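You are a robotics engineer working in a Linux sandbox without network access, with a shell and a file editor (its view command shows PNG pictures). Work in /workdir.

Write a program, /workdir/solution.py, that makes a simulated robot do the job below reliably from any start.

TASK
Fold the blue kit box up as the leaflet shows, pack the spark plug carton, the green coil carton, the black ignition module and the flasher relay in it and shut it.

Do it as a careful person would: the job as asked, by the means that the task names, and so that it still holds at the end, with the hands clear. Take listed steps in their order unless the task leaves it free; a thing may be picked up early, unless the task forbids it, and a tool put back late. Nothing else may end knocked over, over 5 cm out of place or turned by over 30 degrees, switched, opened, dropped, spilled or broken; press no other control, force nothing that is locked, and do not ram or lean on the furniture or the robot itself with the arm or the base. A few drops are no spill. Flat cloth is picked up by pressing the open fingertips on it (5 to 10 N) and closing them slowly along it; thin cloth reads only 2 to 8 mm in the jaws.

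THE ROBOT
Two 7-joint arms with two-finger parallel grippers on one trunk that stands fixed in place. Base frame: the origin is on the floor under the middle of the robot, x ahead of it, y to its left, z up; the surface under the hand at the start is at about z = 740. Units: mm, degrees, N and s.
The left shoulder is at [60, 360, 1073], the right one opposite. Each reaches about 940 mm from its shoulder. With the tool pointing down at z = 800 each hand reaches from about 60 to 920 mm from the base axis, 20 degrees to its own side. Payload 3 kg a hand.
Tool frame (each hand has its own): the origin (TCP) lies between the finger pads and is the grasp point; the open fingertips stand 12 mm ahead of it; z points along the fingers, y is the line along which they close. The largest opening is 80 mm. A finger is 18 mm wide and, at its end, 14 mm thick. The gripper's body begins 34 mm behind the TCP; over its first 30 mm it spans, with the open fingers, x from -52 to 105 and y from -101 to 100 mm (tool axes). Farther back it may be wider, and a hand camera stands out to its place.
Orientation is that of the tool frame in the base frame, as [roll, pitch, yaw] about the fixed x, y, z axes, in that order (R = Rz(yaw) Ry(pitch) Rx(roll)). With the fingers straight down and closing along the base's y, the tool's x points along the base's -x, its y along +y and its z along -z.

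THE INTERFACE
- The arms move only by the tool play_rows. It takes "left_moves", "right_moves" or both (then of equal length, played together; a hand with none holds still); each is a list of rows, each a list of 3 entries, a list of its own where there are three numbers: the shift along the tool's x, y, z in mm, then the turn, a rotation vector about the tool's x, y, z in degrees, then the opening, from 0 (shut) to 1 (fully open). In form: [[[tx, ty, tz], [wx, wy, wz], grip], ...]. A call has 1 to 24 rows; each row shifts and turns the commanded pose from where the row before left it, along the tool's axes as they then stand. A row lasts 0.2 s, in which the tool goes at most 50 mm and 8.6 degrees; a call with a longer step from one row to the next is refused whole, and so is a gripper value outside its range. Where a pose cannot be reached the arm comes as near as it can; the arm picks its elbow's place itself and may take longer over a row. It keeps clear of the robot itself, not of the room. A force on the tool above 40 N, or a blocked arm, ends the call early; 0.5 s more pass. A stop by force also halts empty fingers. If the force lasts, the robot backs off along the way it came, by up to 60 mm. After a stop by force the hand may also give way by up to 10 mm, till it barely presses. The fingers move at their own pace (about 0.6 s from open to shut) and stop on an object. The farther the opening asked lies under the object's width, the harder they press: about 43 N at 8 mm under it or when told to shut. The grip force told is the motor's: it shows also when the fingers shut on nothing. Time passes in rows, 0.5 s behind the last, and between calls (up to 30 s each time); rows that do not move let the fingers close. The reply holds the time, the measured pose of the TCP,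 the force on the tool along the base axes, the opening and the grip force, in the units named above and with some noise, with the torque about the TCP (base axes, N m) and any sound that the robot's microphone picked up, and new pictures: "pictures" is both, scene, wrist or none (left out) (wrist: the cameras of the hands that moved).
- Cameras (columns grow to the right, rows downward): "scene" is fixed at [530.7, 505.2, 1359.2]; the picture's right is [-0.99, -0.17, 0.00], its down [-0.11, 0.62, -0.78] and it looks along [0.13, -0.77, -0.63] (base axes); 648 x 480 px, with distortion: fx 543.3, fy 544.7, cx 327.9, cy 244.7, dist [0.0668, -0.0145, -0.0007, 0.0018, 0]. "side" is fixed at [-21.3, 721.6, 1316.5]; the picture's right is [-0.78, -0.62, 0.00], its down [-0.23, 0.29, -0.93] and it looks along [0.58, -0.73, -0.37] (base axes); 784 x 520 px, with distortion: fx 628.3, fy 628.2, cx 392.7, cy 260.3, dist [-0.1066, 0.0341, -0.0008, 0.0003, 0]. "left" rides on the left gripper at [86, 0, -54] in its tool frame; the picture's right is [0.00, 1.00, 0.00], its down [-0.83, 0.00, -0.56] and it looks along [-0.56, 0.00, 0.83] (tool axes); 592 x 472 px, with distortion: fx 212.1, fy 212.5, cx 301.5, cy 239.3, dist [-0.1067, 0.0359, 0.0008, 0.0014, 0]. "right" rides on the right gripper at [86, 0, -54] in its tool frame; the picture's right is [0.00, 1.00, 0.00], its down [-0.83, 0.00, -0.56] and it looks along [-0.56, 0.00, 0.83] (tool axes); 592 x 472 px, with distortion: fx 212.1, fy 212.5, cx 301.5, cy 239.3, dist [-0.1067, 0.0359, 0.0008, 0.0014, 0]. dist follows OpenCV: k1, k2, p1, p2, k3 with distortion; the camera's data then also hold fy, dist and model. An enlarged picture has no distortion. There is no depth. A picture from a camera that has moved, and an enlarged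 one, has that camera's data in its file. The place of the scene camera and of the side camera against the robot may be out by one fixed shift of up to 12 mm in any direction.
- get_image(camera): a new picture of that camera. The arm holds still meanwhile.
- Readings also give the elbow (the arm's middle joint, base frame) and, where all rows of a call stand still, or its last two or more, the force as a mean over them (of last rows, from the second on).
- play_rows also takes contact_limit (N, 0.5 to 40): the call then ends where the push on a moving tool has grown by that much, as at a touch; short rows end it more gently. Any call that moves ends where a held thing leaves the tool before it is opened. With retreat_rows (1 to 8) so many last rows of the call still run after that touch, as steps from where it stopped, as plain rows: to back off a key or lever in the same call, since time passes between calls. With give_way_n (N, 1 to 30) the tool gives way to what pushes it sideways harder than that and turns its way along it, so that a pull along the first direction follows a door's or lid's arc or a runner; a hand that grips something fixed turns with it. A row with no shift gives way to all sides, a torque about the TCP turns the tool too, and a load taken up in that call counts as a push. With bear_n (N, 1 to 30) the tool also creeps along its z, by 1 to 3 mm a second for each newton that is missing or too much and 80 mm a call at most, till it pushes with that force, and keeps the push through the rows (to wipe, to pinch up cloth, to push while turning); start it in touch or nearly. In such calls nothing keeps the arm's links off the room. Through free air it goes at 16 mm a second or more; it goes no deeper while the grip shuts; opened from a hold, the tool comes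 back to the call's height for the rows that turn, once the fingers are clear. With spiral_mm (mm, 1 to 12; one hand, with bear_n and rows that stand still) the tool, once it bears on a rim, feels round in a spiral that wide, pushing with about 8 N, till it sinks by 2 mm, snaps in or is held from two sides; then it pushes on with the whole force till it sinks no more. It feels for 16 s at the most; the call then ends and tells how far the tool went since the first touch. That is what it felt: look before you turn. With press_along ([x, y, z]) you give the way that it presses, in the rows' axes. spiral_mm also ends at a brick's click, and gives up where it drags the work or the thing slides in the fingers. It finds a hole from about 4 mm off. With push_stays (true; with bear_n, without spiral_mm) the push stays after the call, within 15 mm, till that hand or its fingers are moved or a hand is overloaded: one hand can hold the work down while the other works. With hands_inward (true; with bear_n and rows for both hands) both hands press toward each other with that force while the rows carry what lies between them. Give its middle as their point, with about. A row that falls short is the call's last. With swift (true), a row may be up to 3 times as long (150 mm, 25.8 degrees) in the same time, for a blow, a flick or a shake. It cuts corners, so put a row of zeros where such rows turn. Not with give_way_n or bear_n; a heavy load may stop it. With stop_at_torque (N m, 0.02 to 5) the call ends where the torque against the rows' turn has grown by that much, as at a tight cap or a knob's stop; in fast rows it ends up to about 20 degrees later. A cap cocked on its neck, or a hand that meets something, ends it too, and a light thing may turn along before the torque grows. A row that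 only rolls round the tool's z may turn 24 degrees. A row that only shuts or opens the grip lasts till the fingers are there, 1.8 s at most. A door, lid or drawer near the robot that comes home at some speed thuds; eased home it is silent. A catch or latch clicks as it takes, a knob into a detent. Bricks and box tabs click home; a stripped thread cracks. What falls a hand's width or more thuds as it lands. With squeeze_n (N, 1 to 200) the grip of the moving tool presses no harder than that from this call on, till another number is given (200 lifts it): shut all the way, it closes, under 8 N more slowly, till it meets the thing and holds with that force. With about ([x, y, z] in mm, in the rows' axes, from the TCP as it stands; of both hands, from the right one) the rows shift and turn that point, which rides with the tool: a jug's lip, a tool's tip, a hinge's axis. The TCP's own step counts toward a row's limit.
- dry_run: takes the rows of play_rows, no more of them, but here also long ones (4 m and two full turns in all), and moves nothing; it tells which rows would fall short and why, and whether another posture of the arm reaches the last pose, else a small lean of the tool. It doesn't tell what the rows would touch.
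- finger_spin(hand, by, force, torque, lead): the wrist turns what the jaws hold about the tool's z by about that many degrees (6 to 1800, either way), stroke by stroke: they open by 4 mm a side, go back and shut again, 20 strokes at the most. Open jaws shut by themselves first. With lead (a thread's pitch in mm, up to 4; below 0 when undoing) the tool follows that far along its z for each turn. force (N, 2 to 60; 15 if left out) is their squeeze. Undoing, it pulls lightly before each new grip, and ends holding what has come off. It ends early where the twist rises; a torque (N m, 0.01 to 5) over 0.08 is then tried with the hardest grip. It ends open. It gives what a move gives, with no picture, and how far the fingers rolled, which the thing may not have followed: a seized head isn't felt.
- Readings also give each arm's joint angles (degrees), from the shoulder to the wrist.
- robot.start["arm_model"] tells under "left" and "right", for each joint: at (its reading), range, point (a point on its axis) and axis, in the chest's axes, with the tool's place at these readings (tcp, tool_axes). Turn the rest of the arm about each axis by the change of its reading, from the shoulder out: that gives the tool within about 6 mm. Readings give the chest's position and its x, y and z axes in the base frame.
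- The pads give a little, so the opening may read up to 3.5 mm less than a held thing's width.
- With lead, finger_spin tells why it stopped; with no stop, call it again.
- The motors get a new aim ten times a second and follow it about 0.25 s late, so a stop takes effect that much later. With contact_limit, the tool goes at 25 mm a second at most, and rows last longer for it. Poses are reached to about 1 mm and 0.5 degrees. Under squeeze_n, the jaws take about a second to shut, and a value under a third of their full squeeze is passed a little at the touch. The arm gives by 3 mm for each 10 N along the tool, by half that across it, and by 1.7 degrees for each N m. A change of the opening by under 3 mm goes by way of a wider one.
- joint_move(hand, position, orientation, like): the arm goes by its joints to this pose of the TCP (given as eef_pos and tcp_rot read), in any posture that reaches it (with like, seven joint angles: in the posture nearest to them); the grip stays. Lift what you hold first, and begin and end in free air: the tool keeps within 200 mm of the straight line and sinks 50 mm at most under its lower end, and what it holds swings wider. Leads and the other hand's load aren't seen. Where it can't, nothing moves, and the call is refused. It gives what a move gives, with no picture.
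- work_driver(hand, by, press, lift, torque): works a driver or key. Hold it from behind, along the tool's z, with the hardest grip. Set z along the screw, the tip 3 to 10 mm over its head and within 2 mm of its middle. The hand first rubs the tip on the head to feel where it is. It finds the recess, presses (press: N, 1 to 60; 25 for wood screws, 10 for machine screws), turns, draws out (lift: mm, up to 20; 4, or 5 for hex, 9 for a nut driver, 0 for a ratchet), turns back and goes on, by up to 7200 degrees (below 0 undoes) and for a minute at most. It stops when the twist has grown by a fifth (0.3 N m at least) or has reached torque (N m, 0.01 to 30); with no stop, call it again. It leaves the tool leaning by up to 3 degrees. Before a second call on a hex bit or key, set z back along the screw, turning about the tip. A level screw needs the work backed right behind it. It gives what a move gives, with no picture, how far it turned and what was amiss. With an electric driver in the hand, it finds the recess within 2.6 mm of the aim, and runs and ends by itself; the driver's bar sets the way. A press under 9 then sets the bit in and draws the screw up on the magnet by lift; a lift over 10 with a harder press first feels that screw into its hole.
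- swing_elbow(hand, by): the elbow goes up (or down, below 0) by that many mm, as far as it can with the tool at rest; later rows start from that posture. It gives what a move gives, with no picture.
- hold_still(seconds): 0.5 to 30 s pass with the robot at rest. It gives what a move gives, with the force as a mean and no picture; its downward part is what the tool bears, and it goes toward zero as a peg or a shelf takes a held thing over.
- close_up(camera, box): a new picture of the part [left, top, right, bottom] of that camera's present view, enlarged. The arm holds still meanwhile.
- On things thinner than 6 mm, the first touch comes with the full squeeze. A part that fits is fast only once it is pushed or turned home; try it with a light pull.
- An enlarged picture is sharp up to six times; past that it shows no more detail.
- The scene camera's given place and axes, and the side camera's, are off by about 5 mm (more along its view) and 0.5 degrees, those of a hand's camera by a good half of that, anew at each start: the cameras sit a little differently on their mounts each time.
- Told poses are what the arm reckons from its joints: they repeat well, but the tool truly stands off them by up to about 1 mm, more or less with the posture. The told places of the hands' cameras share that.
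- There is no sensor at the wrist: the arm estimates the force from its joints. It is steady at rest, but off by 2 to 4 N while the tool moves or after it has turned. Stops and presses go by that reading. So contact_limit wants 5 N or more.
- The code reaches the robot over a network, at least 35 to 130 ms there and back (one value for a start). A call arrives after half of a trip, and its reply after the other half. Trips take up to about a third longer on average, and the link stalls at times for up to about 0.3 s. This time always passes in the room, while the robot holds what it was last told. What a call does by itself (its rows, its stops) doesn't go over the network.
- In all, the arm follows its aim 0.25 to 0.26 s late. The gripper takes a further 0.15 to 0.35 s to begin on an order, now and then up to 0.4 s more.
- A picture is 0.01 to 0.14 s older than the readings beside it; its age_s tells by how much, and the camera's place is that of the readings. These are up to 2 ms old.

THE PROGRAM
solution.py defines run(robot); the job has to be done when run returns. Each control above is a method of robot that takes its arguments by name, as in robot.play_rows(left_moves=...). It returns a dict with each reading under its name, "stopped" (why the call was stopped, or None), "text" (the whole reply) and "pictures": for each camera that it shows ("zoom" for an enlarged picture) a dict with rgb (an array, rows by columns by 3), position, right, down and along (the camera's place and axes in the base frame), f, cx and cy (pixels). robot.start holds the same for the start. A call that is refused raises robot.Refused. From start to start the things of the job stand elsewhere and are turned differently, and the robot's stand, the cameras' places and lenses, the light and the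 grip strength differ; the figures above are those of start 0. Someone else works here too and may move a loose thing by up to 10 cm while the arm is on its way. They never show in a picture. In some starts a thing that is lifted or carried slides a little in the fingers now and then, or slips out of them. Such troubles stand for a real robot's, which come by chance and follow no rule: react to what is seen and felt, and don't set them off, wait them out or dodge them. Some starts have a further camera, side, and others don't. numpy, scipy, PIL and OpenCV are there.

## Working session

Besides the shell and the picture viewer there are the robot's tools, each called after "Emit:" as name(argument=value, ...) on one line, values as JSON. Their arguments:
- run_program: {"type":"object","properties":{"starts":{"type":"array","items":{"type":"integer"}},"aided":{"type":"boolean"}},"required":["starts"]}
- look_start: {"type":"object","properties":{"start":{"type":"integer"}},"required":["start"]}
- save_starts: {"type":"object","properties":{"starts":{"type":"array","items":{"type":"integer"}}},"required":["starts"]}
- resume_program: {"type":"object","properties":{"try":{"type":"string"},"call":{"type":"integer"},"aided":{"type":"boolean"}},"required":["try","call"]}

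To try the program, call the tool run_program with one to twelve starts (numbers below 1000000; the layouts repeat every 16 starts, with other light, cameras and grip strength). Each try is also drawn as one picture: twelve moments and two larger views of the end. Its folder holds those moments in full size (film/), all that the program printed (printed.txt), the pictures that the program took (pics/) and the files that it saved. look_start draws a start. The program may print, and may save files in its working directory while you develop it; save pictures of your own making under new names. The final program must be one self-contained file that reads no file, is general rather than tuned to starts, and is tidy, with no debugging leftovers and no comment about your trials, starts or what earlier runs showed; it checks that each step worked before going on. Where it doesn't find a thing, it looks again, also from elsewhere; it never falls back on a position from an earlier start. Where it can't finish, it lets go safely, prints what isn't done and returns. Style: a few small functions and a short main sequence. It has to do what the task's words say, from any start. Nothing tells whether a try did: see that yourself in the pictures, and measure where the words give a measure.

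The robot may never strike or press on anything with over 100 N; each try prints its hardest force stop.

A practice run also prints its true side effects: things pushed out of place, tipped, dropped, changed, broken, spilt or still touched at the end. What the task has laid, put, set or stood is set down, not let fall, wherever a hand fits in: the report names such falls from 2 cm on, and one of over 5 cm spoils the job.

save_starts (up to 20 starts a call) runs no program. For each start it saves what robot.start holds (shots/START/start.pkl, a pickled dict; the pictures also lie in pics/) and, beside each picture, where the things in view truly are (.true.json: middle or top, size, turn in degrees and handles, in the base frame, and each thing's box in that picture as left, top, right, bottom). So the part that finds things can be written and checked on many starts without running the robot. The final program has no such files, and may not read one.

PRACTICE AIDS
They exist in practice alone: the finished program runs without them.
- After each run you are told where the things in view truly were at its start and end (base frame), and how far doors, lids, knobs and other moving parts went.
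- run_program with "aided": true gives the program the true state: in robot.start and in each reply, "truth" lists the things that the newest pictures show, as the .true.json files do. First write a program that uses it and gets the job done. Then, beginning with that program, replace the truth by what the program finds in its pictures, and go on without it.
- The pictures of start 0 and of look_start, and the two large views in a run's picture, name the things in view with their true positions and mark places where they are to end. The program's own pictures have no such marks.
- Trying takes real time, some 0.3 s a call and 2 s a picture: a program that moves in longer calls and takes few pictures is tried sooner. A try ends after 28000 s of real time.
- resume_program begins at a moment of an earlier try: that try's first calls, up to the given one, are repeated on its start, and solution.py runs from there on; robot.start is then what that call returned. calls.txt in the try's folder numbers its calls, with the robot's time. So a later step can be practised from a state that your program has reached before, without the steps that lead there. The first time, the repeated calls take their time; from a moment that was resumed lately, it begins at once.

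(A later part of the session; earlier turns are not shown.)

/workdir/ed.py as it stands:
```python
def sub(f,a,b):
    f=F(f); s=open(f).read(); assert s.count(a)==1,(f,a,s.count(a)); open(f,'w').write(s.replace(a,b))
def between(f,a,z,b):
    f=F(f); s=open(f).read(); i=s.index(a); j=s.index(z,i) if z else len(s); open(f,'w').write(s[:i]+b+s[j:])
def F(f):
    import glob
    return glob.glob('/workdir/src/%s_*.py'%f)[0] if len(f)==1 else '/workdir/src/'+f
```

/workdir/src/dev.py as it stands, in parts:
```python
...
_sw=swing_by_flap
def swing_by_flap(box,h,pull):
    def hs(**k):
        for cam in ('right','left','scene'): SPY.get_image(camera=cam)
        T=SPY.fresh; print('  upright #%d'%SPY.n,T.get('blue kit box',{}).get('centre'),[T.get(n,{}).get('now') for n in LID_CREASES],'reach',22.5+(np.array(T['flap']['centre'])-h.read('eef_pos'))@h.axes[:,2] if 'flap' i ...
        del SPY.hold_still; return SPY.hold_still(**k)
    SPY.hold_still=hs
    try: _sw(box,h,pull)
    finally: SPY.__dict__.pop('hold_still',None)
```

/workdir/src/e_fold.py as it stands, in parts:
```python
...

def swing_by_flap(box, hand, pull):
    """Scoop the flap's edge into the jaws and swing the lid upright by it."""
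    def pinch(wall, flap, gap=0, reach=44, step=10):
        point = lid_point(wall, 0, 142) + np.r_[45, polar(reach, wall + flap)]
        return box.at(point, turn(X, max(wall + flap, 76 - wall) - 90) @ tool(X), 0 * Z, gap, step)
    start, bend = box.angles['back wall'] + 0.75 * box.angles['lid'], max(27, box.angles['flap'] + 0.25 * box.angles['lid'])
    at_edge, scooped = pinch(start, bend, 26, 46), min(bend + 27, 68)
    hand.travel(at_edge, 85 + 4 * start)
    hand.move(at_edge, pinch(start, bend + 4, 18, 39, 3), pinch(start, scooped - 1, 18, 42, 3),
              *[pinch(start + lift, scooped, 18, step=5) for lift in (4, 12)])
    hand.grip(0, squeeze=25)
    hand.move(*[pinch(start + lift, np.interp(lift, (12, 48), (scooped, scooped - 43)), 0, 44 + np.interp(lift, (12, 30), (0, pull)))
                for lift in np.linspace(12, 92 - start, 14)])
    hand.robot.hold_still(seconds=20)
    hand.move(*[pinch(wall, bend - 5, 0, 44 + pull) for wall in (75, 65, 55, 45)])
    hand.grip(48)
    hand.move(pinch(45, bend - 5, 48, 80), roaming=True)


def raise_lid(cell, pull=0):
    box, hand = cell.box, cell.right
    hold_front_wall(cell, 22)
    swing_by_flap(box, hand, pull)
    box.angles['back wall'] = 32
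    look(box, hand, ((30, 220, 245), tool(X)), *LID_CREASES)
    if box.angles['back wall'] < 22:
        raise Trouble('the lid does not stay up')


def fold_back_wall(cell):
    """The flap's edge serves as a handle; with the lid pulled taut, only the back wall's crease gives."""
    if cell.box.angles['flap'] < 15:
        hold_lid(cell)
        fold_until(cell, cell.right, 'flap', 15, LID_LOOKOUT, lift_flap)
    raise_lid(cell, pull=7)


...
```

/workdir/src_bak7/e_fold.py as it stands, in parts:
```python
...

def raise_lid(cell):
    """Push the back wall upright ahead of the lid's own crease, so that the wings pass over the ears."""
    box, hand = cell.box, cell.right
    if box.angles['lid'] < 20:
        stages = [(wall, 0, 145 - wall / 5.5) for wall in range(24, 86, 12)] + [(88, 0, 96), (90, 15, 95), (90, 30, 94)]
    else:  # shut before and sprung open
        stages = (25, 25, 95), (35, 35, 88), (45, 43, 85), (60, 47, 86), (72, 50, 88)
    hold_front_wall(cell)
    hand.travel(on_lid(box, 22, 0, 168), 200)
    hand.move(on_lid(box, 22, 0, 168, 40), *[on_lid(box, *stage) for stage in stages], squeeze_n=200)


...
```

Emit:
resume_program(try="122_start206", call=464, aided=true)

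```text
start 206: the program ran to its end; ended at 1054 s after 166 calls; force stops 0; side effects: none; picture: runs/125_start206/film.png
truly, at the start (base frame, mm): blue kit box middle [697.0, -172.0, 741.0], turned -169.0 degrees; spark plug carton middle [553.0, -625.0, 752.0], turned 82.0 degrees; blue kit box inside top [697.0, -173.0, 742.0], turned -169.0 degrees; green coil carton middle [656.0, -557.0, 762.0], turned 24.0 degrees; black ignition module middle [686.0, 118.0, 751.0], turned -149.0 degrees; flasher relay middle [606.0, 99.0, 760.0], turned -37.0 degrees; blue kit box right front ear middle [567.0, -94.0, 741.0], turned to -0.0 degrees (shut 90.0, open 0.0); blue kit box inner wall middle [666.0, -18.0, 741.0], turned to -0.0 degrees (shut 90.0, open 0.0); blue kit box wall top middle [672.0, -45.0, 741.0], turned to -0.0 degrees (shut 90.0, open 0.0); blue kit box right back ear middle [606.0, -291.0, 741.0], turned to 0.0 degrees (shut 90.0, open 0.0); blue kit box front wall middle [677.0, -73.0, 741.0], turned to -0.0 degrees (shut 90.0, open 0.0); blue kit box right lid wing middle [635.0, -389.0, 741.0], turned to 0.0 degrees (shut 90.0, open 0.0); blue kit box right side middle [587.0, -193.0, 741.0], turned to -0.0 degrees (shut 90.0, open 0.0); blue kit box left front ear middle [787.0, -51.0, 741.0], turned to -0.0 degrees (shut 90.0, open 0.0); blue kit box back wall middle [716.0, -270.0, 741.0], turned to -0.0 degrees (shut 90.0, open 0.0); blue kit box lid middle [735.0, -366.0, 741.0], turned to 0.0 degrees (shut 90.0, open 0.0)
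truly, at the end (base frame, mm): blue kit box middle [598.0, -116.0, 741.0], turned 179.0 degrees; spark plug carton middle [553.0, -625.0, 752.0], turned 82.0 degrees; blue kit box inside top [598.0, -118.0, 742.0], turned 179.0 degrees; green coil carton middle [656.0, -557.0, 762.0], turned 24.0 degrees; black ignition module middle [686.0, 118.0, 751.0], turned -149.0 degrees; flasher relay middle [772.0, 160.0, 760.0], turned -11.0 degrees; blue kit box lid flap middle [592.0, -357.0, 870.0], turned to 45.9 degrees (shut 90.0, open 0.0); blue kit box lid middle [594.0, -293.0, 809.0], turned to -0.8 degrees (shut 90.0, open 0.0); blue kit box right lid wing middle [512.0, -283.0, 828.0], turned to 91.3 degrees (shut 90.0, open 0.0); blue kit box left lid wing middle [676.0, -287.0, 828.0], turned to 90.4 degrees (shut 90.0, open 0.0); blue kit box wall top middle [600.0, -44.0, 793.0], turned to 91.8 degrees (shut 90.0, open 0.0); blue kit box back wall middle [596.0, -213.0, 756.0], turned to 34.1 degrees (shut 90.0, open 0.0); blue kit box right back ear middle [538.0, -187.0, 767.0], turned to 90.5 degrees (shut 90.0, open 0.0); blue kit box front wall middle [600.0, -42.0, 767.0], turned to 89.5 degrees (shut 90.0, open 0.0); blue kit box left back ear middle [655.0, -189.0, 767.0], turned to 92.0 degrees (shut 90.0, open 0.0); blue kit box right front ear middle [543.0, -43.0, 767.0], turned to 89.6 degrees (shut 90.0, open 0.0)
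truly, parts that move: blue kit box right front ear turns from 90 (shut) to 0 (open) degrees: -0 at the start, -0 to 89.6 on the way, 89.6 at the end; blue kit box inner wall turns from 90 (shut) to 0 (open) degrees: -0 at the start, -0 to 87.4 on the way, 87.4 at the end; blue kit box wall top turns from 90 (shut) to 0 (open) degrees: -0 at the start, -0 to 92 on the way, 91.8 at the end; blue kit box right back ear turns from 90 (shut) to 0 (open) degrees: 0 at the start, 0 to 90.7 on the way, 90.5 at the end; blue kit box front wall turns from 90 (shut) to 0 (open) degrees: -0 at the start, -0 to 90.1 on the way, 89.5 at the end; blue kit box right lid wing turns from 90 (shut) to 0 (open) degrees: 0 at the start, 0 to 152.9 on the way, 91.3 at the end; blue kit box right side turns from 90 (shut) to 0 (open) degrees: -0 at the start, -0 to 89.4 on the way, 89.4 at the end; blue kit box left front ear turns from 90 (shut) to 0 (open) degrees: -0 at the start, -0 to 90.1 on the way, 89.6 at the end
```

```bash
cd /workdir && F='s/ (FW|WT|IW|NS|NFE|FS|FFE|NBE|FBE|NWG|FWG)=[0-9\/]*//g'; grep -v parts runs/125*/log.txt | sed -E "$F" | cut -c1-200
```

```text
  #3 t=742 box l [ 598.7 -115.7  179. ] err [ 0.7 -0.7 -0. ] flap=23/22
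  upright #17 [598.0, -117.0, 744.0] [83.0, 9.5, 8.5] reach 46.03548802518044 F [2.2 0.2 0.4] w 1.4
  #28 t=803 box r [ 598.4 -114.8  178.7] err [-0.6  2.2  0.7] BW=38/35 flap=15/22
    drift #29 l [ 0.8 -0.4  9.4]
  #40 t=817 box lr [ 599.1 -117.   178.3] err [ 1.1 -1.  -0.7] BW=38/32 flap=15/22
  #50 t=830 box l [ 598.4 -116.9  178.7] err [ 0.4 -0.9 -0.3] BW=38 flap=15/22
    drift #61 l [ 0.2 -0.3  5.4]
  #72 t=863 box r [ 597.3 -114.4  179. ] err [-0.7  1.6  0. ] flap=15/22
  #85 t=900 box r [ 598.6 -114.4  179.6] err [-0.4  2.6  0.6] flap=15/22
  #88 t=902 box r [ 598.3 -114.5  179.6] err [-0.7  2.5  0.6] flap=15/22
  #99 t=937 box r [ 599.2 -116.1  179.1] err [0.2 0.9 0.1] flap=15/22
  #102 t=939 box r [ 599.2 -115.7  179. ] err [0.2 1.3 0. ] flap=23/22
  #116 t=962 box r [ 599.  -114.4  179.1] err [0.  2.6 0.1] flap=50/50
    drift #117 l [-0.6  0.3 13.4]
    drift #119 l [-0.3  0.6 12.6]
  #125 t=974 box lr [ 598.5 -115.9  178.8] err [ 0.5  0.1 -0.2] BW=0/3 flap=50/50
  #135 t=987 box l [ 598.5 -116.4  179.1] err [ 0.5 -0.4  0.1] flap=50/50
  upright #146 [598.0, -117.0, 741.0] [84.9, 8.3, 23.9] reach 45.22944093326597 F [ 1.7 -0.4  2.6] w 1.4
  #153 t=1039 box r [ 598.1 -114.3  179.1] err [0.1 1.7 0.1] BW=37/36 flap=46/46
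    drift #154 l [ 0.3 -0.6  9.6]
  #166 t=1054 box lr [ 599.3 -117.5  178.2] err [ 1.3 -1.5 -0.8] BW=37/34 flap=46/46
```

```bash
cd /workdir && cat > e1.py <<'E'
from ed import *
sub('e','''def swing_by_flap(box, hand, pull):
    """Scoop the flap's edge into the jaws and swing the lid upright by it."""''','''def swing_by_flap(box, hand):
    """Scoop the flap's edge into the jaws and swing the lid up, pulled taut so that only the back wall's crease gives."""''')
sub('e','44 + np.interp(lift, (12, 30), (0, pull))','np.interp(lift, (12, 30), (44, 50))')
sub('e','44 + pull','50')
sub('e','def raise_lid(cell, pull=0)','def raise_lid(cell)')
sub('e','swing_by_flap(box, hand, pull)','swing_by_flap(box, hand)')
sub('e','raise_lid(cell, pull=7)','raise_lid(cell)')
sub('e',"The flap's edge serves as a handle; with the lid pulled taut, only the back wall's crease gives.","The flap's edge is lifted off the table first, to serve as a handle.")
E
python3 e1.py; ./mk 0 99 "" 4
```

```text
(no output)
```

Emit:
run_program(starts=[208,209,211,212,213,214], aided=true)

```text
start 208: the program ran to its end; ended at 755 s after 477 calls; force stops 0; side effects: kit box front is still touched; kit box roll is still touched; picture: runs/126_start208/film.png
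truly, at the start (base frame, mm): blue kit box middle [702.0, -192.0, 741.0], turned 160.0 degrees; spark plug carton middle [597.0, -518.0, 753.0], turned 42.0 degrees; blue kit box inside top [702.0, -193.0, 742.0], turned 160.0 degrees; green coil carton middle [797.0, -541.0, 762.0], turned -87.0 degrees; black ignition module middle [570.0, 108.0, 751.0], turned 87.0 degrees; flasher relay middle [805.0, 75.0, 760.0], turned -27.0 degrees; blue kit box right lid wing middle [536.0, -346.0, 741.0], turned to 0.0 degrees (shut 90.0, open 0.0); blue kit box lid flap middle [602.0, -465.0, 741.0], turned to -0.0 degrees (shut 90.0, open 0.0); blue kit box lid middle [634.0, -378.0, 741.0], turned to -0.0 degrees (shut 90.0, open 0.0); blue kit box right back ear middle [563.0, -248.0, 741.0], turned to 0.0 degrees (shut 90.0, open 0.0); blue kit box back wall middle [667.0, -287.0, 741.0], turned to -0.0 degrees (shut 90.0, open 0.0); blue kit box left lid wing middle [729.0, -416.0, 741.0], turned to 0.0 degrees (shut 90.0, open 0.0); blue kit box right front ear middle [632.0, -58.0, 741.0], turned to -0.0 degrees (shut 90.0, open 0.0); blue kit box left back ear middle [773.0, -324.0, 741.0], turned to 0.0 degrees (shut 90.0, open 0.0); blue kit box right side middle [597.0, -154.0, 741.0], turned to -0.0 degrees (shut 90.0, open 0.0); blue kit box inner wall middle [756.0, -45.0, 741.0], turned to -0.0 degrees (shut 90.0, open 0.0)
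truly, at the end (base frame, mm): blue kit box middle [595.0, -113.0, 741.0], turned -180.0 degrees; spark plug carton middle [577.0, -530.0, 752.0], turned 0.0 degrees; blue kit box inside top [595.0, -114.0, 742.0], turned -180.0 degrees; green coil carton middle [797.0, -541.0, 762.0], turned -87.0 degrees; black ignition module middle [664.0, 132.0, 751.0], turned 90.0 degrees; flasher relay middle [805.0, 75.0, 760.0], turned -27.0 degrees; blue kit box wall top middle [595.0, -41.0, 793.0], turned to 93.1 degrees (shut 90.0, open 0.0); blue kit box front wall middle [595.0, -38.0, 767.0], turned to 90.3 degrees (shut 90.0, open 0.0); blue kit box inner wall middle [595.0, -43.0, 767.0], turned to 86.1 degrees (shut 90.0, open 0.0); blue kit box right front ear middle [538.0, -41.0, 767.0], turned to 90.7 degrees (shut 90.0, open 0.0); blue kit box left front ear middle [652.0, -40.0, 767.0], turned to 89.9 degrees (shut 90.0, open 0.0); blue kit box lid flap middle [596.0, -402.0, 749.0], turned to 20.0 degrees (shut 90.0, open 0.0); blue kit box right side middle [509.0, -113.0, 767.0], turned to 89.5 degrees (shut 90.0, open 0.0); blue kit box left side middle [681.0, -112.0, 767.0], turned to 89.8 degrees (shut 90.0, open 0.0); blue kit box lid middle [596.0, -310.0, 741.0], turned to 0.0 degrees (shut 90.0, open 0.0); blue kit box right back ear middle [537.0, -185.0, 767.0], turned to 90.6 degrees (shut 90.0, open 0.0)
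truly, parts that move: blue kit box right lid wing turns from 90 (shut) to 0 (open) degrees: 0 at the start, 0 to 0.4 on the way, 0.4 at the end; blue kit box lid flap turns from 90 (shut) to 0 (open) degrees: -0 at the start, -0.1 to 48.1 on the way, 20 at the end; blue kit box lid turns from 90 (shut) to 0 (open) degrees: -0 at the start, -0.1 to 0.3 on the way, 0 at the end; blue kit box right back ear turns from 90 (shut) to 0 (open) degrees: 0 at the start, -42.5 to 151.9 on the way, 90.6 at the end; blue kit box back wall turns from 90 (shut) to 0 (open) degrees: -0 at the start, -0.8 to 0.5 on the way, -0.1 at the end; blue kit box left lid wing turns from 90 (shut) to 0 (open) degrees: 0 at the start, 0 to 0.3 on the way, 0.3 at the end; blue kit box right front ear turns from 90 (shut) to 0 (open) degrees: -0 at the start, -42.5 to 154.7 on the way, 90.7 at the end; blue kit box left back ear turns from 90 (shut) to 0 (open) degrees: 0 at the start, -32.3 to 154 on the way, 91.6 at the end

start 209: the program ran to its end; ended at 798 s after 518 calls; force stops 0; side effects: kit box front is still touched; kit box roll is still touched; picture: runs/126_start209/film.png
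truly, at the start (base frame, mm): blue kit box middle [649.0, -156.0, 741.0], turned -179.0 degrees; spark plug carton middle [729.0, -533.0, 752.0], turned 65.0 degrees; blue kit box inside top [649.0, -157.0, 742.0], turned -179.0 degrees; green coil carton middle [733.0, -635.0, 762.0], turned -160.0 degrees; black ignition module middle [587.0, 85.0, 751.0], turned 155.0 degrees; flasher relay middle [665.0, 97.0, 760.0], turned -6.0 degrees; blue kit box right lid wing middle [549.0, -359.0, 741.0], turned to 0.0 degrees (shut 90.0, open 0.0); blue kit box right front ear middle [535.0, -56.0, 741.0], turned to -0.0 degrees (shut 90.0, open 0.0); blue kit box right back ear middle [539.0, -258.0, 741.0], turned to 0.0 degrees (shut 90.0, open 0.0); blue kit box lid middle [652.0, -354.0, 741.0], turned to 0.0 degrees (shut 90.0, open 0.0); blue kit box lid flap middle [653.0, -446.0, 741.0], turned to 0.0 degrees (shut 90.0, open 0.0); blue kit box inner wall middle [646.0, 1.0, 741.0], turned to -0.0 degrees (shut 90.0, open 0.0); blue kit box right side middle [536.0, -158.0, 741.0], turned to -0.0 degrees (shut 90.0, open 0.0); blue kit box back wall middle [650.0, -257.0, 741.0], turned to -0.0 degrees (shut 90.0, open 0.0); blue kit box wall top middle [646.0, -27.0, 741.0], turned to -0.0 degrees (shut 90.0, open 0.0); blue kit box front wall middle [647.0, -55.0, 741.0], turned to -0.0 degrees (shut 90.0, open 0.0)
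truly, at the end (base frame, mm): blue kit box middle [595.0, -112.0, 741.0], turned 180.0 degrees; spark plug carton middle [739.0, -531.0, 752.0], turned 0.0 degrees; blue kit box inside top [595.0, -113.0, 742.0], turned 180.0 degrees; green coil carton middle [733.0, -635.0, 762.0], turned -160.0 degrees; black ignition module middle [770.0, 129.0, 751.0], turned 90.0 degrees; flasher relay middle [683.0, 120.0, 760.0], turned 20.0 degrees; blue kit box wall top middle [595.0, -40.0, 793.0], turned to 88.9 degrees (shut 90.0, open 0.0); blue kit box front wall middle [595.0, -38.0, 767.0], turned to 90.5 degrees (shut 90.0, open 0.0); blue kit box inner wall middle [595.0, -43.0, 767.0], turned to 90.3 degrees (shut 90.0, open 0.0); blue kit box right front ear middle [538.0, -40.0, 767.0], turned to 90.0 degrees (shut 90.0, open 0.0); blue kit box left front ear middle [651.0, -40.0, 766.0], turned to 90.0 degrees (shut 90.0, open 0.0); blue kit box lid flap middle [595.0, -401.0, 749.0], turned to 20.3 degrees (shut 90.0, open 0.0); blue kit box left side middle [681.0, -112.0, 767.0], turned to 90.6 degrees (shut 90.0, open 0.0); blue kit box right side middle [509.0, -112.0, 767.0], turned to 89.7 degrees (shut 90.0, open 0.0); blue kit box lid middle [595.0, -310.0, 741.0], turned to -0.0 degrees (shut 90.0, open 0.0); blue kit box left back ear middle [653.0, -183.0, 766.0], turned to 91.7 degrees (shut 90.0, open 0.0)
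truly, parts that move: blue kit box right lid wing turns from 90 (shut) to 0 (open) degrees: 0 at the start, 0 to 0.5 on the way, 0.5 at the end; blue kit box right front ear turns from 90 (shut) to 0 (open) degrees: -0 at the start, -48.3 to 153.3 on the way, 90 at the end; blue kit box right back ear turns from 90 (shut) to 0 (open) degrees: 0 at the start, -48.2 to 153.3 on the way, 91.5 at the end; blue kit box lid turns from 90 (shut) to 0 (open) degrees: 0 at the start, -0.1 to 2.1 on the way, -0 at the end; blue kit box lid flap turns from 90 (shut) to 0 (open) degrees: 0 at the start, 0 to 48.6 on the way, 20.3 at the end; blue kit box inner wall turns from 90 (shut) to 0 (open) degrees: -0 at the start, -0 to 107.2 on the way, 90.3 at the end; blue kit box right side turns from 90 (shut) to 0 (open) degrees: -0 at the start, -0.1 to 154.5 on the way, 89.7 at the end; blue kit box back wall turns from 90 (shut) to 0 (open) degrees: -0 at the start, -2.7 to 0.6 on the way, -0.1 at the end

start 211: the program ran to its end; ended at 757 s after 483 calls; force stops 0; side effects: kit box front is still touched; kit box roll is still touched; picture: runs/126_start211/film.png
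truly, at the start (base frame, mm): blue kit box middle [689.0, -125.0, 741.0], turned 161.0 degrees; spark plug carton middle [728.0, -516.0, 752.0], turned -90.0 degrees; blue kit box inside top [688.0, -126.0, 742.0], turned 161.0 degrees; green coil carton middle [733.0, -618.0, 762.0], turned 147.0 degrees; black ignition module middle [548.0, 129.0, 751.0], turned 132.0 degrees; flasher relay middle [689.0, 127.0, 760.0], turned -75.0 degrees; blue kit box right front ear middle [617.0, 8.0, 741.0], turned to -0.0 degrees (shut 90.0, open 0.0); blue kit box right side middle [583.0, -88.0, 741.0], turned to -0.0 degrees (shut 90.0, open 0.0); blue kit box lid flap middle [592.0, -399.0, 741.0], turned to 0.0 degrees (shut 90.0, open 0.0); blue kit box right lid wing middle [525.0, -281.0, 741.0], turned to 0.0 degrees (shut 90.0, open 0.0); blue kit box lid middle [623.0, -312.0, 741.0], turned to 0.0 degrees (shut 90.0, open 0.0); blue kit box right back ear middle [550.0, -182.0, 741.0], turned to 0.0 degrees (shut 90.0, open 0.0); blue kit box front wall middle [722.0, -30.0, 741.0], turned to -0.0 degrees (shut 90.0, open 0.0); blue kit box wall top middle [732.0, -4.0, 741.0], turned to -0.0 degrees (shut 90.0, open 0.0); blue kit box inner wall middle [741.0, 23.0, 741.0], turned to -0.0 degrees (shut 90.0, open 0.0); blue kit box left lid wing middle [718.0, -349.0, 741.0], turned to 0.0 degrees (shut 90.0, open 0.0)
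truly, at the end (base frame, mm): blue kit box middle [595.0, -113.0, 741.0], turned 179.0 degrees; spark plug carton middle [723.0, -519.0, 752.0], turned -180.0 degrees; blue kit box inside top [595.0, -115.0, 742.0], turned 179.0 degrees; green coil carton middle [733.0, -618.0, 762.0], turned 147.0 degrees; black ignition module middle [784.0, 169.0, 751.0], turned 178.0 degrees; flasher relay middle [689.0, 127.0, 760.0], turned -75.0 degrees; blue kit box wall top middle [597.0, -41.0, 793.0], turned to 91.5 degrees (shut 90.0, open 0.0); blue kit box front wall middle [597.0, -39.0, 767.0], turned to 90.2 degrees (shut 90.0, open 0.0); blue kit box inner wall middle [596.0, -44.0, 767.0], turned to 87.7 degrees (shut 90.0, open 0.0); blue kit box left front ear middle [653.0, -42.0, 767.0], turned to 90.5 degrees (shut 90.0, open 0.0); blue kit box right front ear middle [540.0, -41.0, 767.0], turned to 90.5 degrees (shut 90.0, open 0.0); blue kit box lid flap middle [591.0, -402.0, 749.0], turned to 21.3 degrees (shut 90.0, open 0.0); blue kit box left side middle [682.0, -115.0, 767.0], turned to 89.4 degrees (shut 90.0, open 0.0); blue kit box right side middle [509.0, -112.0, 767.0], turned to 89.4 degrees (shut 90.0, open 0.0); blue kit box lid middle [592.0, -311.0, 741.0], turned to 0.0 degrees (shut 90.0, open 0.0); blue kit box right back ear middle [536.0, -184.0, 767.0], turned to 91.7 degrees (shut 90.0, open 0.0)
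truly, parts that move: blue kit box right front ear turns from 90 (shut) to 0 (open) degrees: -0 at the start, -28.5 to 153.9 on the way, 90.5 at the end; blue kit box right side turns from 90 (shut) to 0 (open) degrees: -0 at the start, -0 to 150.3 on the way, 89.4 at the end; blue kit box lid flap turns from 90 (shut) to 0 (open) degrees: 0 at the start, 0 to 50.1 on the way, 21.3 at the end; blue kit box right lid wing turns from 90 (shut) to 0 (open) degrees: 0 at the start, 0 to 0.5 on the way, 0.5 at the end; blue kit box lid turns from 90 (shut) to 0 (open) degrees: 0 at the start, -0.1 to 0.6 on the way, 0 at the end; blue kit box right back ear turns from 90 (shut) to 0 (open) degrees: 0 at the start, -28.4 to 153.9 on the way, 91.7 at the end; blue kit box front wall turns from 90 (shut) to 0 (open) degrees: -0 at the start, -0 to 90.5 on the way, 90.2 at the end; blue kit box wall top turns from 90 (shut) to 0 (open) degrees: -0 at the start, -0.4 to 102.5 on the way, 91.5 at the end

start 212: the program ran to its end; ended at 752 s after 477 calls; force stops 0; side effects: kit box front is still touched; kit box roll is still touched; picture: runs/126_start212/film.png
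truly, at the start (base frame, mm): blue kit box middle [691.0, -102.0, 741.0], turned 164.0 degrees; spark plug carton middle [805.0, -496.0, 752.0], turned -141.0 degrees; blue kit box inside top [691.0, -103.0, 742.0], turned 164.0 degrees; green coil carton middle [646.0, -485.0, 762.0], turned 96.0 degrees; black ignition module middle [762.0, 197.0, 751.0], turned 96.0 degrees; flasher relay middle [600.0, 161.0, 760.0], turned -24.0 degrees; blue kit box right lid wing middle [537.0, -267.0, 741.0], turned to 0.0 degrees (shut 90.0, open 0.0); blue kit box right front ear middle [612.0, 26.0, 741.0], turned to -0.0 degrees (shut 90.0, open 0.0); blue kit box right back ear middle [556.0, -167.0, 741.0], turned to 0.0 degrees (shut 90.0, open 0.0); blue kit box lid flap middle [611.0, -381.0, 741.0], turned to 0.0 degrees (shut 90.0, open 0.0); blue kit box right side middle [584.0, -71.0, 741.0], turned to -0.0 degrees (shut 90.0, open 0.0); blue kit box lid middle [637.0, -292.0, 741.0], turned to 0.0 degrees (shut 90.0, open 0.0); blue kit box wall top middle [727.0, 22.0, 741.0], turned to -0.0 degrees (shut 90.0, open 0.0); blue kit box inner wall middle [735.0, 49.0, 741.0], turned to -0.0 degrees (shut 90.0, open 0.0); blue kit box front wall middle [719.0, -5.0, 741.0], turned to -0.0 degrees (shut 90.0, open 0.0); blue kit box back wall middle [664.0, -199.0, 741.0], turned to -0.0 degrees (shut 90.0, open 0.0)
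truly, at the end (base frame, mm): blue kit box middle [594.0, -111.0, 741.0], turned 180.0 degrees; spark plug carton middle [805.0, -496.0, 752.0], turned -141.0 degrees; blue kit box inside top [594.0, -112.0, 742.0], turned 180.0 degrees; green coil carton middle [650.0, -532.0, 762.0], turned 0.0 degrees; black ignition module middle [762.0, 197.0, 751.0], turned 96.0 degrees; flasher relay middle [594.0, 190.0, 760.0], turned 6.0 degrees; blue kit box wall top middle [595.0, -39.0, 793.0], turned to 91.8 degrees (shut 90.0, open 0.0); blue kit box front wall middle [595.0, -36.0, 767.0], turned to 89.9 degrees (shut 90.0, open 0.0); blue kit box inner wall middle [595.0, -41.0, 767.0], turned to 87.4 degrees (shut 90.0, open 0.0); blue kit box left front ear middle [652.0, -39.0, 767.0], turned to 90.0 degrees (shut 90.0, open 0.0); blue kit box right front ear middle [538.0, -38.0, 767.0], turned to 90.1 degrees (shut 90.0, open 0.0); blue kit box lid flap middle [592.0, -400.0, 748.0], turned to 19.8 degrees (shut 90.0, open 0.0); blue kit box left side middle [681.0, -111.0, 767.0], turned to 89.4 degrees (shut 90.0, open 0.0); blue kit box right side middle [508.0, -110.0, 767.0], turned to 89.4 degrees (shut 90.0, open 0.0); blue kit box lid middle [593.0, -309.0, 741.0], turned to -0.0 degrees (shut 90.0, open 0.0); blue kit box right back ear middle [535.0, -182.0, 767.0], turned to 91.0 degrees (shut 90.0, open 0.0)
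truly, parts that move: blue kit box right lid wing turns from 90 (shut) to 0 (open) degrees: 0 at the start, 0 to 0.4 on the way, 0.4 at the end; blue kit box right front ear turns from 90 (shut) to 0 (open) degrees: -0 at the start, -43.2 to 153.7 on the way, 90.1 at the end; blue kit box right back ear turns from 90 (shut) to 0 (open) degrees: 0 at the start, -43.1 to 153 on the way, 91 at the end; blue kit box lid flap turns from 90 (shut) to 0 (open) degrees: 0 at the start, 0 to 47.6 on the way, 19.8 at the end; blue kit box right side turns from 90 (shut) to 0 (open) degrees: -0 at the start, -0 to 153.3 on the way, 89.4 at the end; blue kit box lid turns from 90 (shut) to 0 (open) degrees: 0 at the start, 0 to 2.4 on the way, -0 at the end; blue kit box wall top turns from 90 (shut) to 0 (open) degrees: -0 at the start, -0.4 to 102.1 on the way, 91.8 at the end; blue kit box inner wall turns from 90 (shut) to 0 (open) degrees: -0 at the start, -0 to 96.6 on the way, 87.4 at the end

start 213: the program ran to its end; ended at 813 s after 549 calls; force stops 1, the hardest at 40 N; side effects: kit box front is still touched; kit box roll is still touched; picture: runs/126_start213/film.png
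truly, at the start (base frame, mm): blue kit box middle [658.0, -137.0, 741.0], turned 171.0 degrees; spark plug carton middle [604.0, -473.0, 753.0], turned -158.0 degrees; blue kit box inside top [658.0, -138.0, 742.0], turned 171.0 degrees; green coil carton middle [771.0, -486.0, 762.0], turned -46.0 degrees; black ignition module middle [628.0, 179.0, 751.0], turned 121.0 degrees; flasher relay middle [573.0, 81.0, 760.0], turned -32.0 degrees; blue kit box right front ear middle [563.0, -19.0, 741.0], turned to -0.0 degrees (shut 90.0, open 0.0); blue kit box right lid wing middle [525.0, -320.0, 741.0], turned to 0.0 degrees (shut 90.0, open 0.0); blue kit box right side middle [547.0, -119.0, 741.0], turned to -0.0 degrees (shut 90.0, open 0.0); blue kit box lid flap middle [613.0, -424.0, 741.0], turned to -0.0 degrees (shut 90.0, open 0.0); blue kit box inner wall middle [682.0, 18.0, 741.0], turned to -0.0 degrees (shut 90.0, open 0.0); blue kit box wall top middle [678.0, -9.0, 741.0], turned to -0.0 degrees (shut 90.0, open 0.0); blue kit box front wall middle [673.0, -37.0, 741.0], turned to -0.0 degrees (shut 90.0, open 0.0); blue kit box lid middle [627.0, -332.0, 741.0], turned to -0.0 degrees (shut 90.0, open 0.0); blue kit box right back ear middle [532.0, -218.0, 741.0], turned to 0.0 degrees (shut 90.0, open 0.0); blue kit box back wall middle [642.0, -236.0, 741.0], turned to -0.0 degrees (shut 90.0, open 0.0)
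truly, at the end (base frame, mm): blue kit box middle [593.0, -115.0, 741.0], turned 178.0 degrees; spark plug carton middle [605.0, -548.0, 752.0], turned 90.0 degrees; blue kit box inside top [593.0, -116.0, 742.0], turned 178.0 degrees; green coil carton middle [770.0, -529.0, 762.0], turned 180.0 degrees; black ignition module middle [632.0, 190.0, 751.0], turned -180.0 degrees; flasher relay middle [529.0, 210.0, 760.0], turned 2.0 degrees; blue kit box wall top middle [595.0, -42.0, 793.0], turned to 88.6 degrees (shut 90.0, open 0.0); blue kit box front wall middle [595.0, -40.0, 767.0], turned to 89.8 degrees (shut 90.0, open 0.0); blue kit box inner wall middle [595.0, -45.0, 767.0], turned to 90.6 degrees (shut 90.0, open 0.0); blue kit box left front ear middle [652.0, -44.0, 767.0], turned to 90.0 degrees (shut 90.0, open 0.0); blue kit box right front ear middle [538.0, -40.0, 767.0], turned to 90.0 degrees (shut 90.0, open 0.0); blue kit box lid flap middle [583.0, -403.0, 749.0], turned to 21.0 degrees (shut 90.0, open 0.0); blue kit box left side middle [679.0, -117.0, 767.0], turned to 89.2 degrees (shut 90.0, open 0.0); blue kit box right side middle [506.0, -112.0, 767.0], turned to 89.2 degrees (shut 90.0, open 0.0); blue kit box lid middle [586.0, -312.0, 741.0], turned to -0.0 degrees (shut 90.0, open 0.0); blue kit box right back ear middle [532.0, -184.0, 767.0], turned to 92.3 degrees (shut 90.0, open 0.0)
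truly, parts that move: blue kit box right front ear turns from 90 (shut) to 0 (open) degrees: -0 at the start, -36.7 to 153.9 on the way, 90 at the end; blue kit box right lid wing turns from 90 (shut) to 0 (open) degrees: 0 at the start, 0 to 0.1 on the way, 0.1 at the end; blue kit box right side turns from 90 (shut) to 0 (open) degrees: -0 at the start, -0 to 151.9 on the way, 89.2 at the end; blue kit box lid flap turns from 90 (shut) to 0 (open) degrees: -0 at the start, -0 to 49.3 on the way, 21 at the end; blue kit box inner wall turns from 90 (shut) to 0 (open) degrees: -0 at the start, -0 to 110 on the way, 90.6 at the end; blue kit box wall top turns from 90 (shut) to 0 (open) degrees: -0 at the start, -0.4 to 102.3 on the way, 88.6 at the end; blue kit box front wall turns from 90 (shut) to 0 (open) degrees: -0 at the start, -0 to 90.5 on the way, 89.8 at the end; blue kit box lid turns from 90 (shut) to 0 (open) degrees: -0 at the start, -0.1 to 2.8 on the way, -0 at the end

start 214: the program ran to its end; ended at 839 s after 527 calls; force stops 0; side effects: kit box front is still touched; kit box roll is still touched; picture: runs/126_start214/film.png
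truly, at the start (base frame, mm): blue kit box middle [661.0, -204.0, 741.0], turned 157.0 degrees; spark plug carton middle [594.0, -546.0, 753.0], turned -117.0 degrees; blue kit box inside top [660.0, -205.0, 742.0], turned 157.0 degrees; green coil carton middle [710.0, -534.0, 762.0], turned -67.0 degrees; black ignition module middle [608.0, 148.0, 751.0], turned -167.0 degrees; flasher relay middle [760.0, -6.0, 760.0], turned -57.0 degrees; blue kit box right lid wing middle [487.0, -348.0, 741.0], turned to 0.0 degrees (shut 90.0, open 0.0); blue kit box right front ear middle [599.0, -67.0, 741.0], turned to -0.0 degrees (shut 90.0, open 0.0); blue kit box right back ear middle [519.0, -251.0, 741.0], turned to 0.0 degrees (shut 90.0, open 0.0); blue kit box lid middle [582.0, -385.0, 741.0], turned to -0.0 degrees (shut 90.0, open 0.0); blue kit box lid flap middle [545.0, -471.0, 741.0], turned to -0.0 degrees (shut 90.0, open 0.0); blue kit box right side middle [558.0, -160.0, 741.0], turned to -0.0 degrees (shut 90.0, open 0.0); blue kit box back wall middle [621.0, -296.0, 741.0], turned to 0.0 degrees (shut 90.0, open 0.0); blue kit box inner wall middle [723.0, -60.0, 741.0], turned to -0.0 degrees (shut 90.0, open 0.0); blue kit box wall top middle [712.0, -86.0, 741.0], turned to -0.0 degrees (shut 90.0, open 0.0); blue kit box front wall middle [701.0, -112.0, 741.0], turned to -0.0 degrees (shut 90.0, open 0.0)
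truly, at the end (base frame, mm): blue kit box middle [596.0, -115.0, 741.0], turned 178.0 degrees; spark plug carton middle [589.0, -560.0, 752.0], turned -180.0 degrees; blue kit box inside top [596.0, -117.0, 742.0], turned 178.0 degrees; green coil carton middle [710.0, -534.0, 762.0], turned -67.0 degrees; black ignition module middle [665.0, 147.0, 751.0], turned 89.0 degrees; flasher relay middle [773.0, 121.0, 760.0], turned -36.0 degrees; blue kit box wall top middle [598.0, -44.0, 793.0], turned to 88.8 degrees (shut 90.0, open 0.0); blue kit box inner wall middle [598.0, -46.0, 767.0], turned to 90.4 degrees (shut 90.0, open 0.0); blue kit box front wall middle [598.0, -41.0, 767.0], turned to 90.5 degrees (shut 90.0, open 0.0); blue kit box right front ear middle [541.0, -42.0, 767.0], turned to 90.9 degrees (shut 90.0, open 0.0); blue kit box left front ear middle [655.0, -45.0, 767.0], turned to 90.9 degrees (shut 90.0, open 0.0); blue kit box lid flap middle [586.0, -404.0, 749.0], turned to 20.3 degrees (shut 90.0, open 0.0); blue kit box right side middle [509.0, -113.0, 767.0], turned to 89.2 degrees (shut 90.0, open 0.0); blue kit box left side middle [682.0, -118.0, 767.0], turned to 89.2 degrees (shut 90.0, open 0.0); blue kit box lid middle [589.0, -313.0, 741.0], turned to -0.0 degrees (shut 90.0, open 0.0); blue kit box right back ear middle [535.0, -185.0, 767.0], turned to 90.8 degrees (shut 90.0, open 0.0)
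truly, parts that move: blue kit box right lid wing turns from 90 (shut) to 0 (open) degrees: 0 at the start, 0 to 0.3 on the way, 0.3 at the end; blue kit box right front ear turns from 90 (shut) to 0 (open) degrees: -0 at the start, -43.4 to 154.4 on the way, 90.9 at the end; blue kit box right back ear turns from 90 (shut) to 0 (open) degrees: 0 at the start, -43.3 to 152.3 on the way, 90.8 at the end; blue kit box lid turns from 90 (shut) to 0 (open) degrees: -0 at the start, -0 to 0.5 on the way, -0 at the end; blue kit box lid flap turns from 90 (shut) to 0 (open) degrees: -0 at the start, -0.2 to 48.6 on the way, 20.3 at the end; blue kit box right side turns from 90 (shut) to 0 (open) degrees: -0 at the start, -0 to 153.3 on the way, 89.2 at the end; blue kit box back wall turns from 90 (shut) to 0 (open) degrees: 0 at the start, -0.9 to 0.5 on the way, -0.1 at the end; blue kit box inner wall turns from 90 (shut) to 0 (open) degrees: -0 at the start, -0 to 108.4 on the way, 90.4 at the end
```

```bash
cd /workdir; ./ls_ 126; F='s/ (FW|WT|IW|NS|NFE|FS|FFE|NBE|FBE|NWG|FWG)=[0-9\/]*//g'; for d in runs/126*; do grep -A1 upright $d/log.txt | grep -v '^--' | sed -E "$F" | sed -E 's/([0-9]\.[0-9])[0-9]+/\1/g' | cut -c1-130; done
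```

```text
== 126_start208 0:#0 1:#105 2:#177 3:#241 4:#297 5:#386 6:#430 clicks 2 picks 2
TypeError: swing_by_flap) missing 1 required positional argument: pull
flap=22/20 
== 126_start209 0:#0 1:#124 2:#199 3:#253 4:#311 5:#401 6:#470 clicks 2 picks 3
TypeError: swing_by_flap) missing 1 required positional argument: pull
flap=21/20 
== 126_start211 0:#0 1:#97 2:#170 3:#236 4:#296 5:#388 6:#434 clicks 2 picks 2
TypeError: swing_by_flap) missing 1 required positional argument: pull
flap=21/21 
== 126_start212 0:#0 1:#95 2:#167 3:#236 4:#291 5:#384 6:#428 clicks 2 picks 2
TypeError: swing_by_flap) missing 1 required positional argument: pull
flap=20/20 
== 126_start213 0:#0 1:#145 2:#217 3:#308 4:#368 5:#458 6:#502 clicks 2 picks 4
  TROUBLE #232  left hand):  40 N [fold_sides, fold_side, fold_until, fold_up]
TypeError: swing_by_flap) missing 1 required positional argument: pull
flap=20/21 
== 126_start214 0:#0 1:#146 2:#218 3:#288 4:#346 5:#438 6:#482 clicks 2 picks 3
TypeError: swing_by_flap) missing 1 required positional argument: pull
flap=21/20 
```

```bash
cd /workdir && sed -i 's/def swing_by_flap(box,h,pull)/def swing_by_flap(box,h)/; s/_sw(box,h,pull)/_sw(box,h)/' src/dev.py; cat fake.py; F='s/ (FW|WT|IW|NFE|FFE|NWG|FWG)=[0-9\/]*//g'; sed -n '/STEP 2/,/STEP 3/p' runs/126_start213/log.txt | grep -v parts | cut -c1-260 | head -12; grep -E '^(22[6-9]|23[0-3]) ' runs/126_start213/arms.txt; sed -n '/STEP 5/,/STEP 6/p' runs/126_start209/log.txt | grep -v parts | sed -E "$F" | cut -c1-200
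```

```text
# smoke test of all motion code with a fake robot and fake sight
import glob,pickle,types
exec(compile(''.join(open(f).read() for f in sorted(glob.glob('/workdir/src/[a-f]_*.py'))),'all','exec'))
class R:
    class Refused(Exception): pass
    def __init__(s): s.start=pickle.load(open('/workdir/shots/9/start.pkl','rb')); s.r=dict(s.start); s.n=0
    def play_rows(s,**k):
        s.r=dict(s.r,stopped=None,text='click click'); s.n+=1
        for h in ('left','right'):
            p=np.array(s.r[h+'_eef_pos']); A=Rotation.from_euler('xyz',s.r[h+'_tcp_rot'],degrees=True).as_matrix()
            for t,w,g in k.get(h+'_moves',[]):
                assert np.linalg.norm(t)<=50 and np.linalg.norm(w)<=8.6 and 0<=g<=1,(t,w,g)
                p=p+A@t; A=A@turn(w,1); near=[q.shape[1] for q in CELL.parts if q.pose is not None and np.linalg.norm(q.pose[:2]-p[:2])<5]; s.r[h+'_width']=max([g*80]+near+[s.r[h+'_width']]*getattr(CELL,h).laden)
            s.r[h+'_eef_pos']=p; s.r[h+'_tcp_rot']=Rotation.from_matrix(A).as_euler('xyz',degrees=True)
        return s.r
    def __getattr__(s,k): return lambda **kw: dict(s.r,text='')
View=lambda h:types.SimpleNamespace(mean=lambda *a:1,maps={'any':0})
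find_room=lambda v:Room(499,1027,-636,267,863,-514,-44)
def track(b,v,*c):
    if not hasattr(b,'seen'): b.seen=1; b.pose=np.array([667,-218,-6.])
def find_parts(c,v,w):
    for p,q in zip(c.parts,((727,-511,68),(673,182,52),(547,131,0),(570,-546,-5))):
        if p.pose is None: p.pose=np.array(q,float)
    return set(w)
fit_mount=lambda *a:None; astray=lambda *a:False
_C=Cell
def Cell(r):
    global CELL; CELL=_C(r); return CELL
r=R(); run(r); print(r.n,CELL.box.pose,[np.round(p.pose) for p in CELL.parts])
STEP 2 fold_sides #217 t=236 real 236
  #220 t=238 box lr [ 621.7 -123.5  170.2] err [-2.3  0.5  0.2] 
    #228 t=252 None [] r [ 530.8 -234.1  881.4] F[-12.5   5.6   1.1] w80.1
    #229 t=252 None [] r [ 530.7 -234.1  881.7] F[-12.2   5.8   1. ] w80.1
  #230 t=252 box r [ 623.6 -123.8  170.1] err [-1.4  0.2  0.1] 
    #231 t=256 None [] r [ 458.3 -145.9  816.7] F[-15.6   6.1   1.2] w0.0
    #232 t=260 stopped in row 14 (left hand): the force on the to ['stopped in row 14 (left hand): the force on the tool passed its limit at 40 N (the readings are from after the stop); the commanded pose is now the me'] r [ 469.1 -148.   754. ] F[-13.8   5.5 
  TROUBLE #232 stopped in row 14 (left hand): the force on the tool passed its limit at 40 N (the readings are from after the stop); the commanded pose is now the me [('fold_sides', 1038), ('fold_side', 1033), ('fold_until', 1021), ('fold_up', 971)]
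    #233 t=262 None [] r [ 468.1 -147.6  753.8] F[-13.    6.    1.1] w8.1
    #234 t=264 None [] l [642.1 -18.2 813.6] F[-0.3  0.7 -0.8] w80.1 r [ 468.3 -148.4  813.2] F[-12.    6.1   1.5] w8.1
  #242 t=273 box lr [ 631.2 -120.3  172.4] err [-1.8  2.7  0.4] 
    #250 t=287 None [] r [ 544.8 -234.7  881.8] F[-12.8   5.1   0.8] w80.1
226 228 col/hand door 113 j [640 -18 753] [ 374  316 1153] [ -2  65  45  85 -54  52  50] [ 559 -335  946] [ 140 -298 1384] [ 92  10 -90 141  38  33 -64]
227 228 col/hand door 142 j [641 -18 753] [ 374  316 1153] [ -2  65  45  85 -54  52  50] [ 559 -335  946] [ 140 -270 1377] [ 91  15 -89 140  45  37 -69]
228 138 hand/fing door 152 p [641 -18 753] [ 374  316 1153] [ -2  65  45  85 -54  52  50] [ 530 -234  881] [ 168 -260 1365] [  71   16  -58  139   61   38 -117]
229 139 hand/fing door 151 p [641 -18 753] [ 374  316 1153] [ -2  65  45  85 -54  52  50] [ 530 -234  881] [ 167 -261 1365] [  71   16  -58  139   61   38 -116]
231 88 hand/hand door 202 p [641 -18 753] [ 374  316 1153] [ -2  65  45  85 -54  52  50] [ 458 -145  816] [ 157 -210 1345] [  76   21  -45  144   84   30 -123]
232 55 plate/plate door 249 p [641 -18 753] [ 372  315 1153] [ -2  65  45  85 -54  52  50] [ 469 -148  754] [ 190 -163 1299] [  69   34  -38  137   96   34 -133]
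233 55 plate/plate door 249 p [642 -18 753] [ 372  315 1153] [ -2  65  45  85 -54  52  50] [ 468 -147  753] [ 189 -163 1299] [  69   34  -38  137   97   34 -133]
STEP 5 fold_back_ears #401 t=607 real 656
  #411 t=619 box lr [ 605.8 -119.1  181. ] err [-0.2  1.9  0. ] NS=94 NBE=-25/-25 FS=91 FBE=-23/-22
  #436 t=654 box lr [ 593.1 -108.6  180.1] err [0.1 2.4 0.1] NS=94 NBE=-25/-25 FS=91 FBE=-23/-22
  #445 t=668 box l [ 592.1 -113.2  179.9] err [-0.9 -2.2 -0.1] NS=94/90 NBE=-25/-25 FS=91/91 FBE=-23
  #453 t=679 box r [ 594.1 -109.5  179.6] err [ 1.1  1.5 -0.4] NS=94/90 NBE=-26/-25 FS=91/91 FBE=-23/-22
  #460 t=704 box r [ 594.3 -109.7  179.5] err [ 1.3  1.3 -0.5] NS=94/90 NBE=90/92 FS=91/91 FBE=-23/-22
  #463 t=707 box r [ 594.3 -109.8  179.5] err [ 1.3  1.2 -0.5] NS=94/90 NBE=90/92 FS=91/91 FBE=-22/-22
  #470 t=731 box r [ 594.6 -109.8  179.5] err [ 0.6  2.2 -0.5] NS=94/90 NBE=90/92 FS=91/91 FBE=93/92
STEP 6 fold_back_wall #470 t=731 real 776
```

```bash
cd /workdir && python3 fake.py && ./mk 0 99 "" 4 && grep -n 'swing_by_flap\|_sw(' solution.py
```

```text
445 [ 590. -110.  180.] []
1146:def swing_by_flap(box, hand):
1168:    swing_by_flap(box, hand)
1424:_sw=swing_by_flap
1425:def swing_by_flap(box,h):
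1431:    try: _sw(box,h)
```

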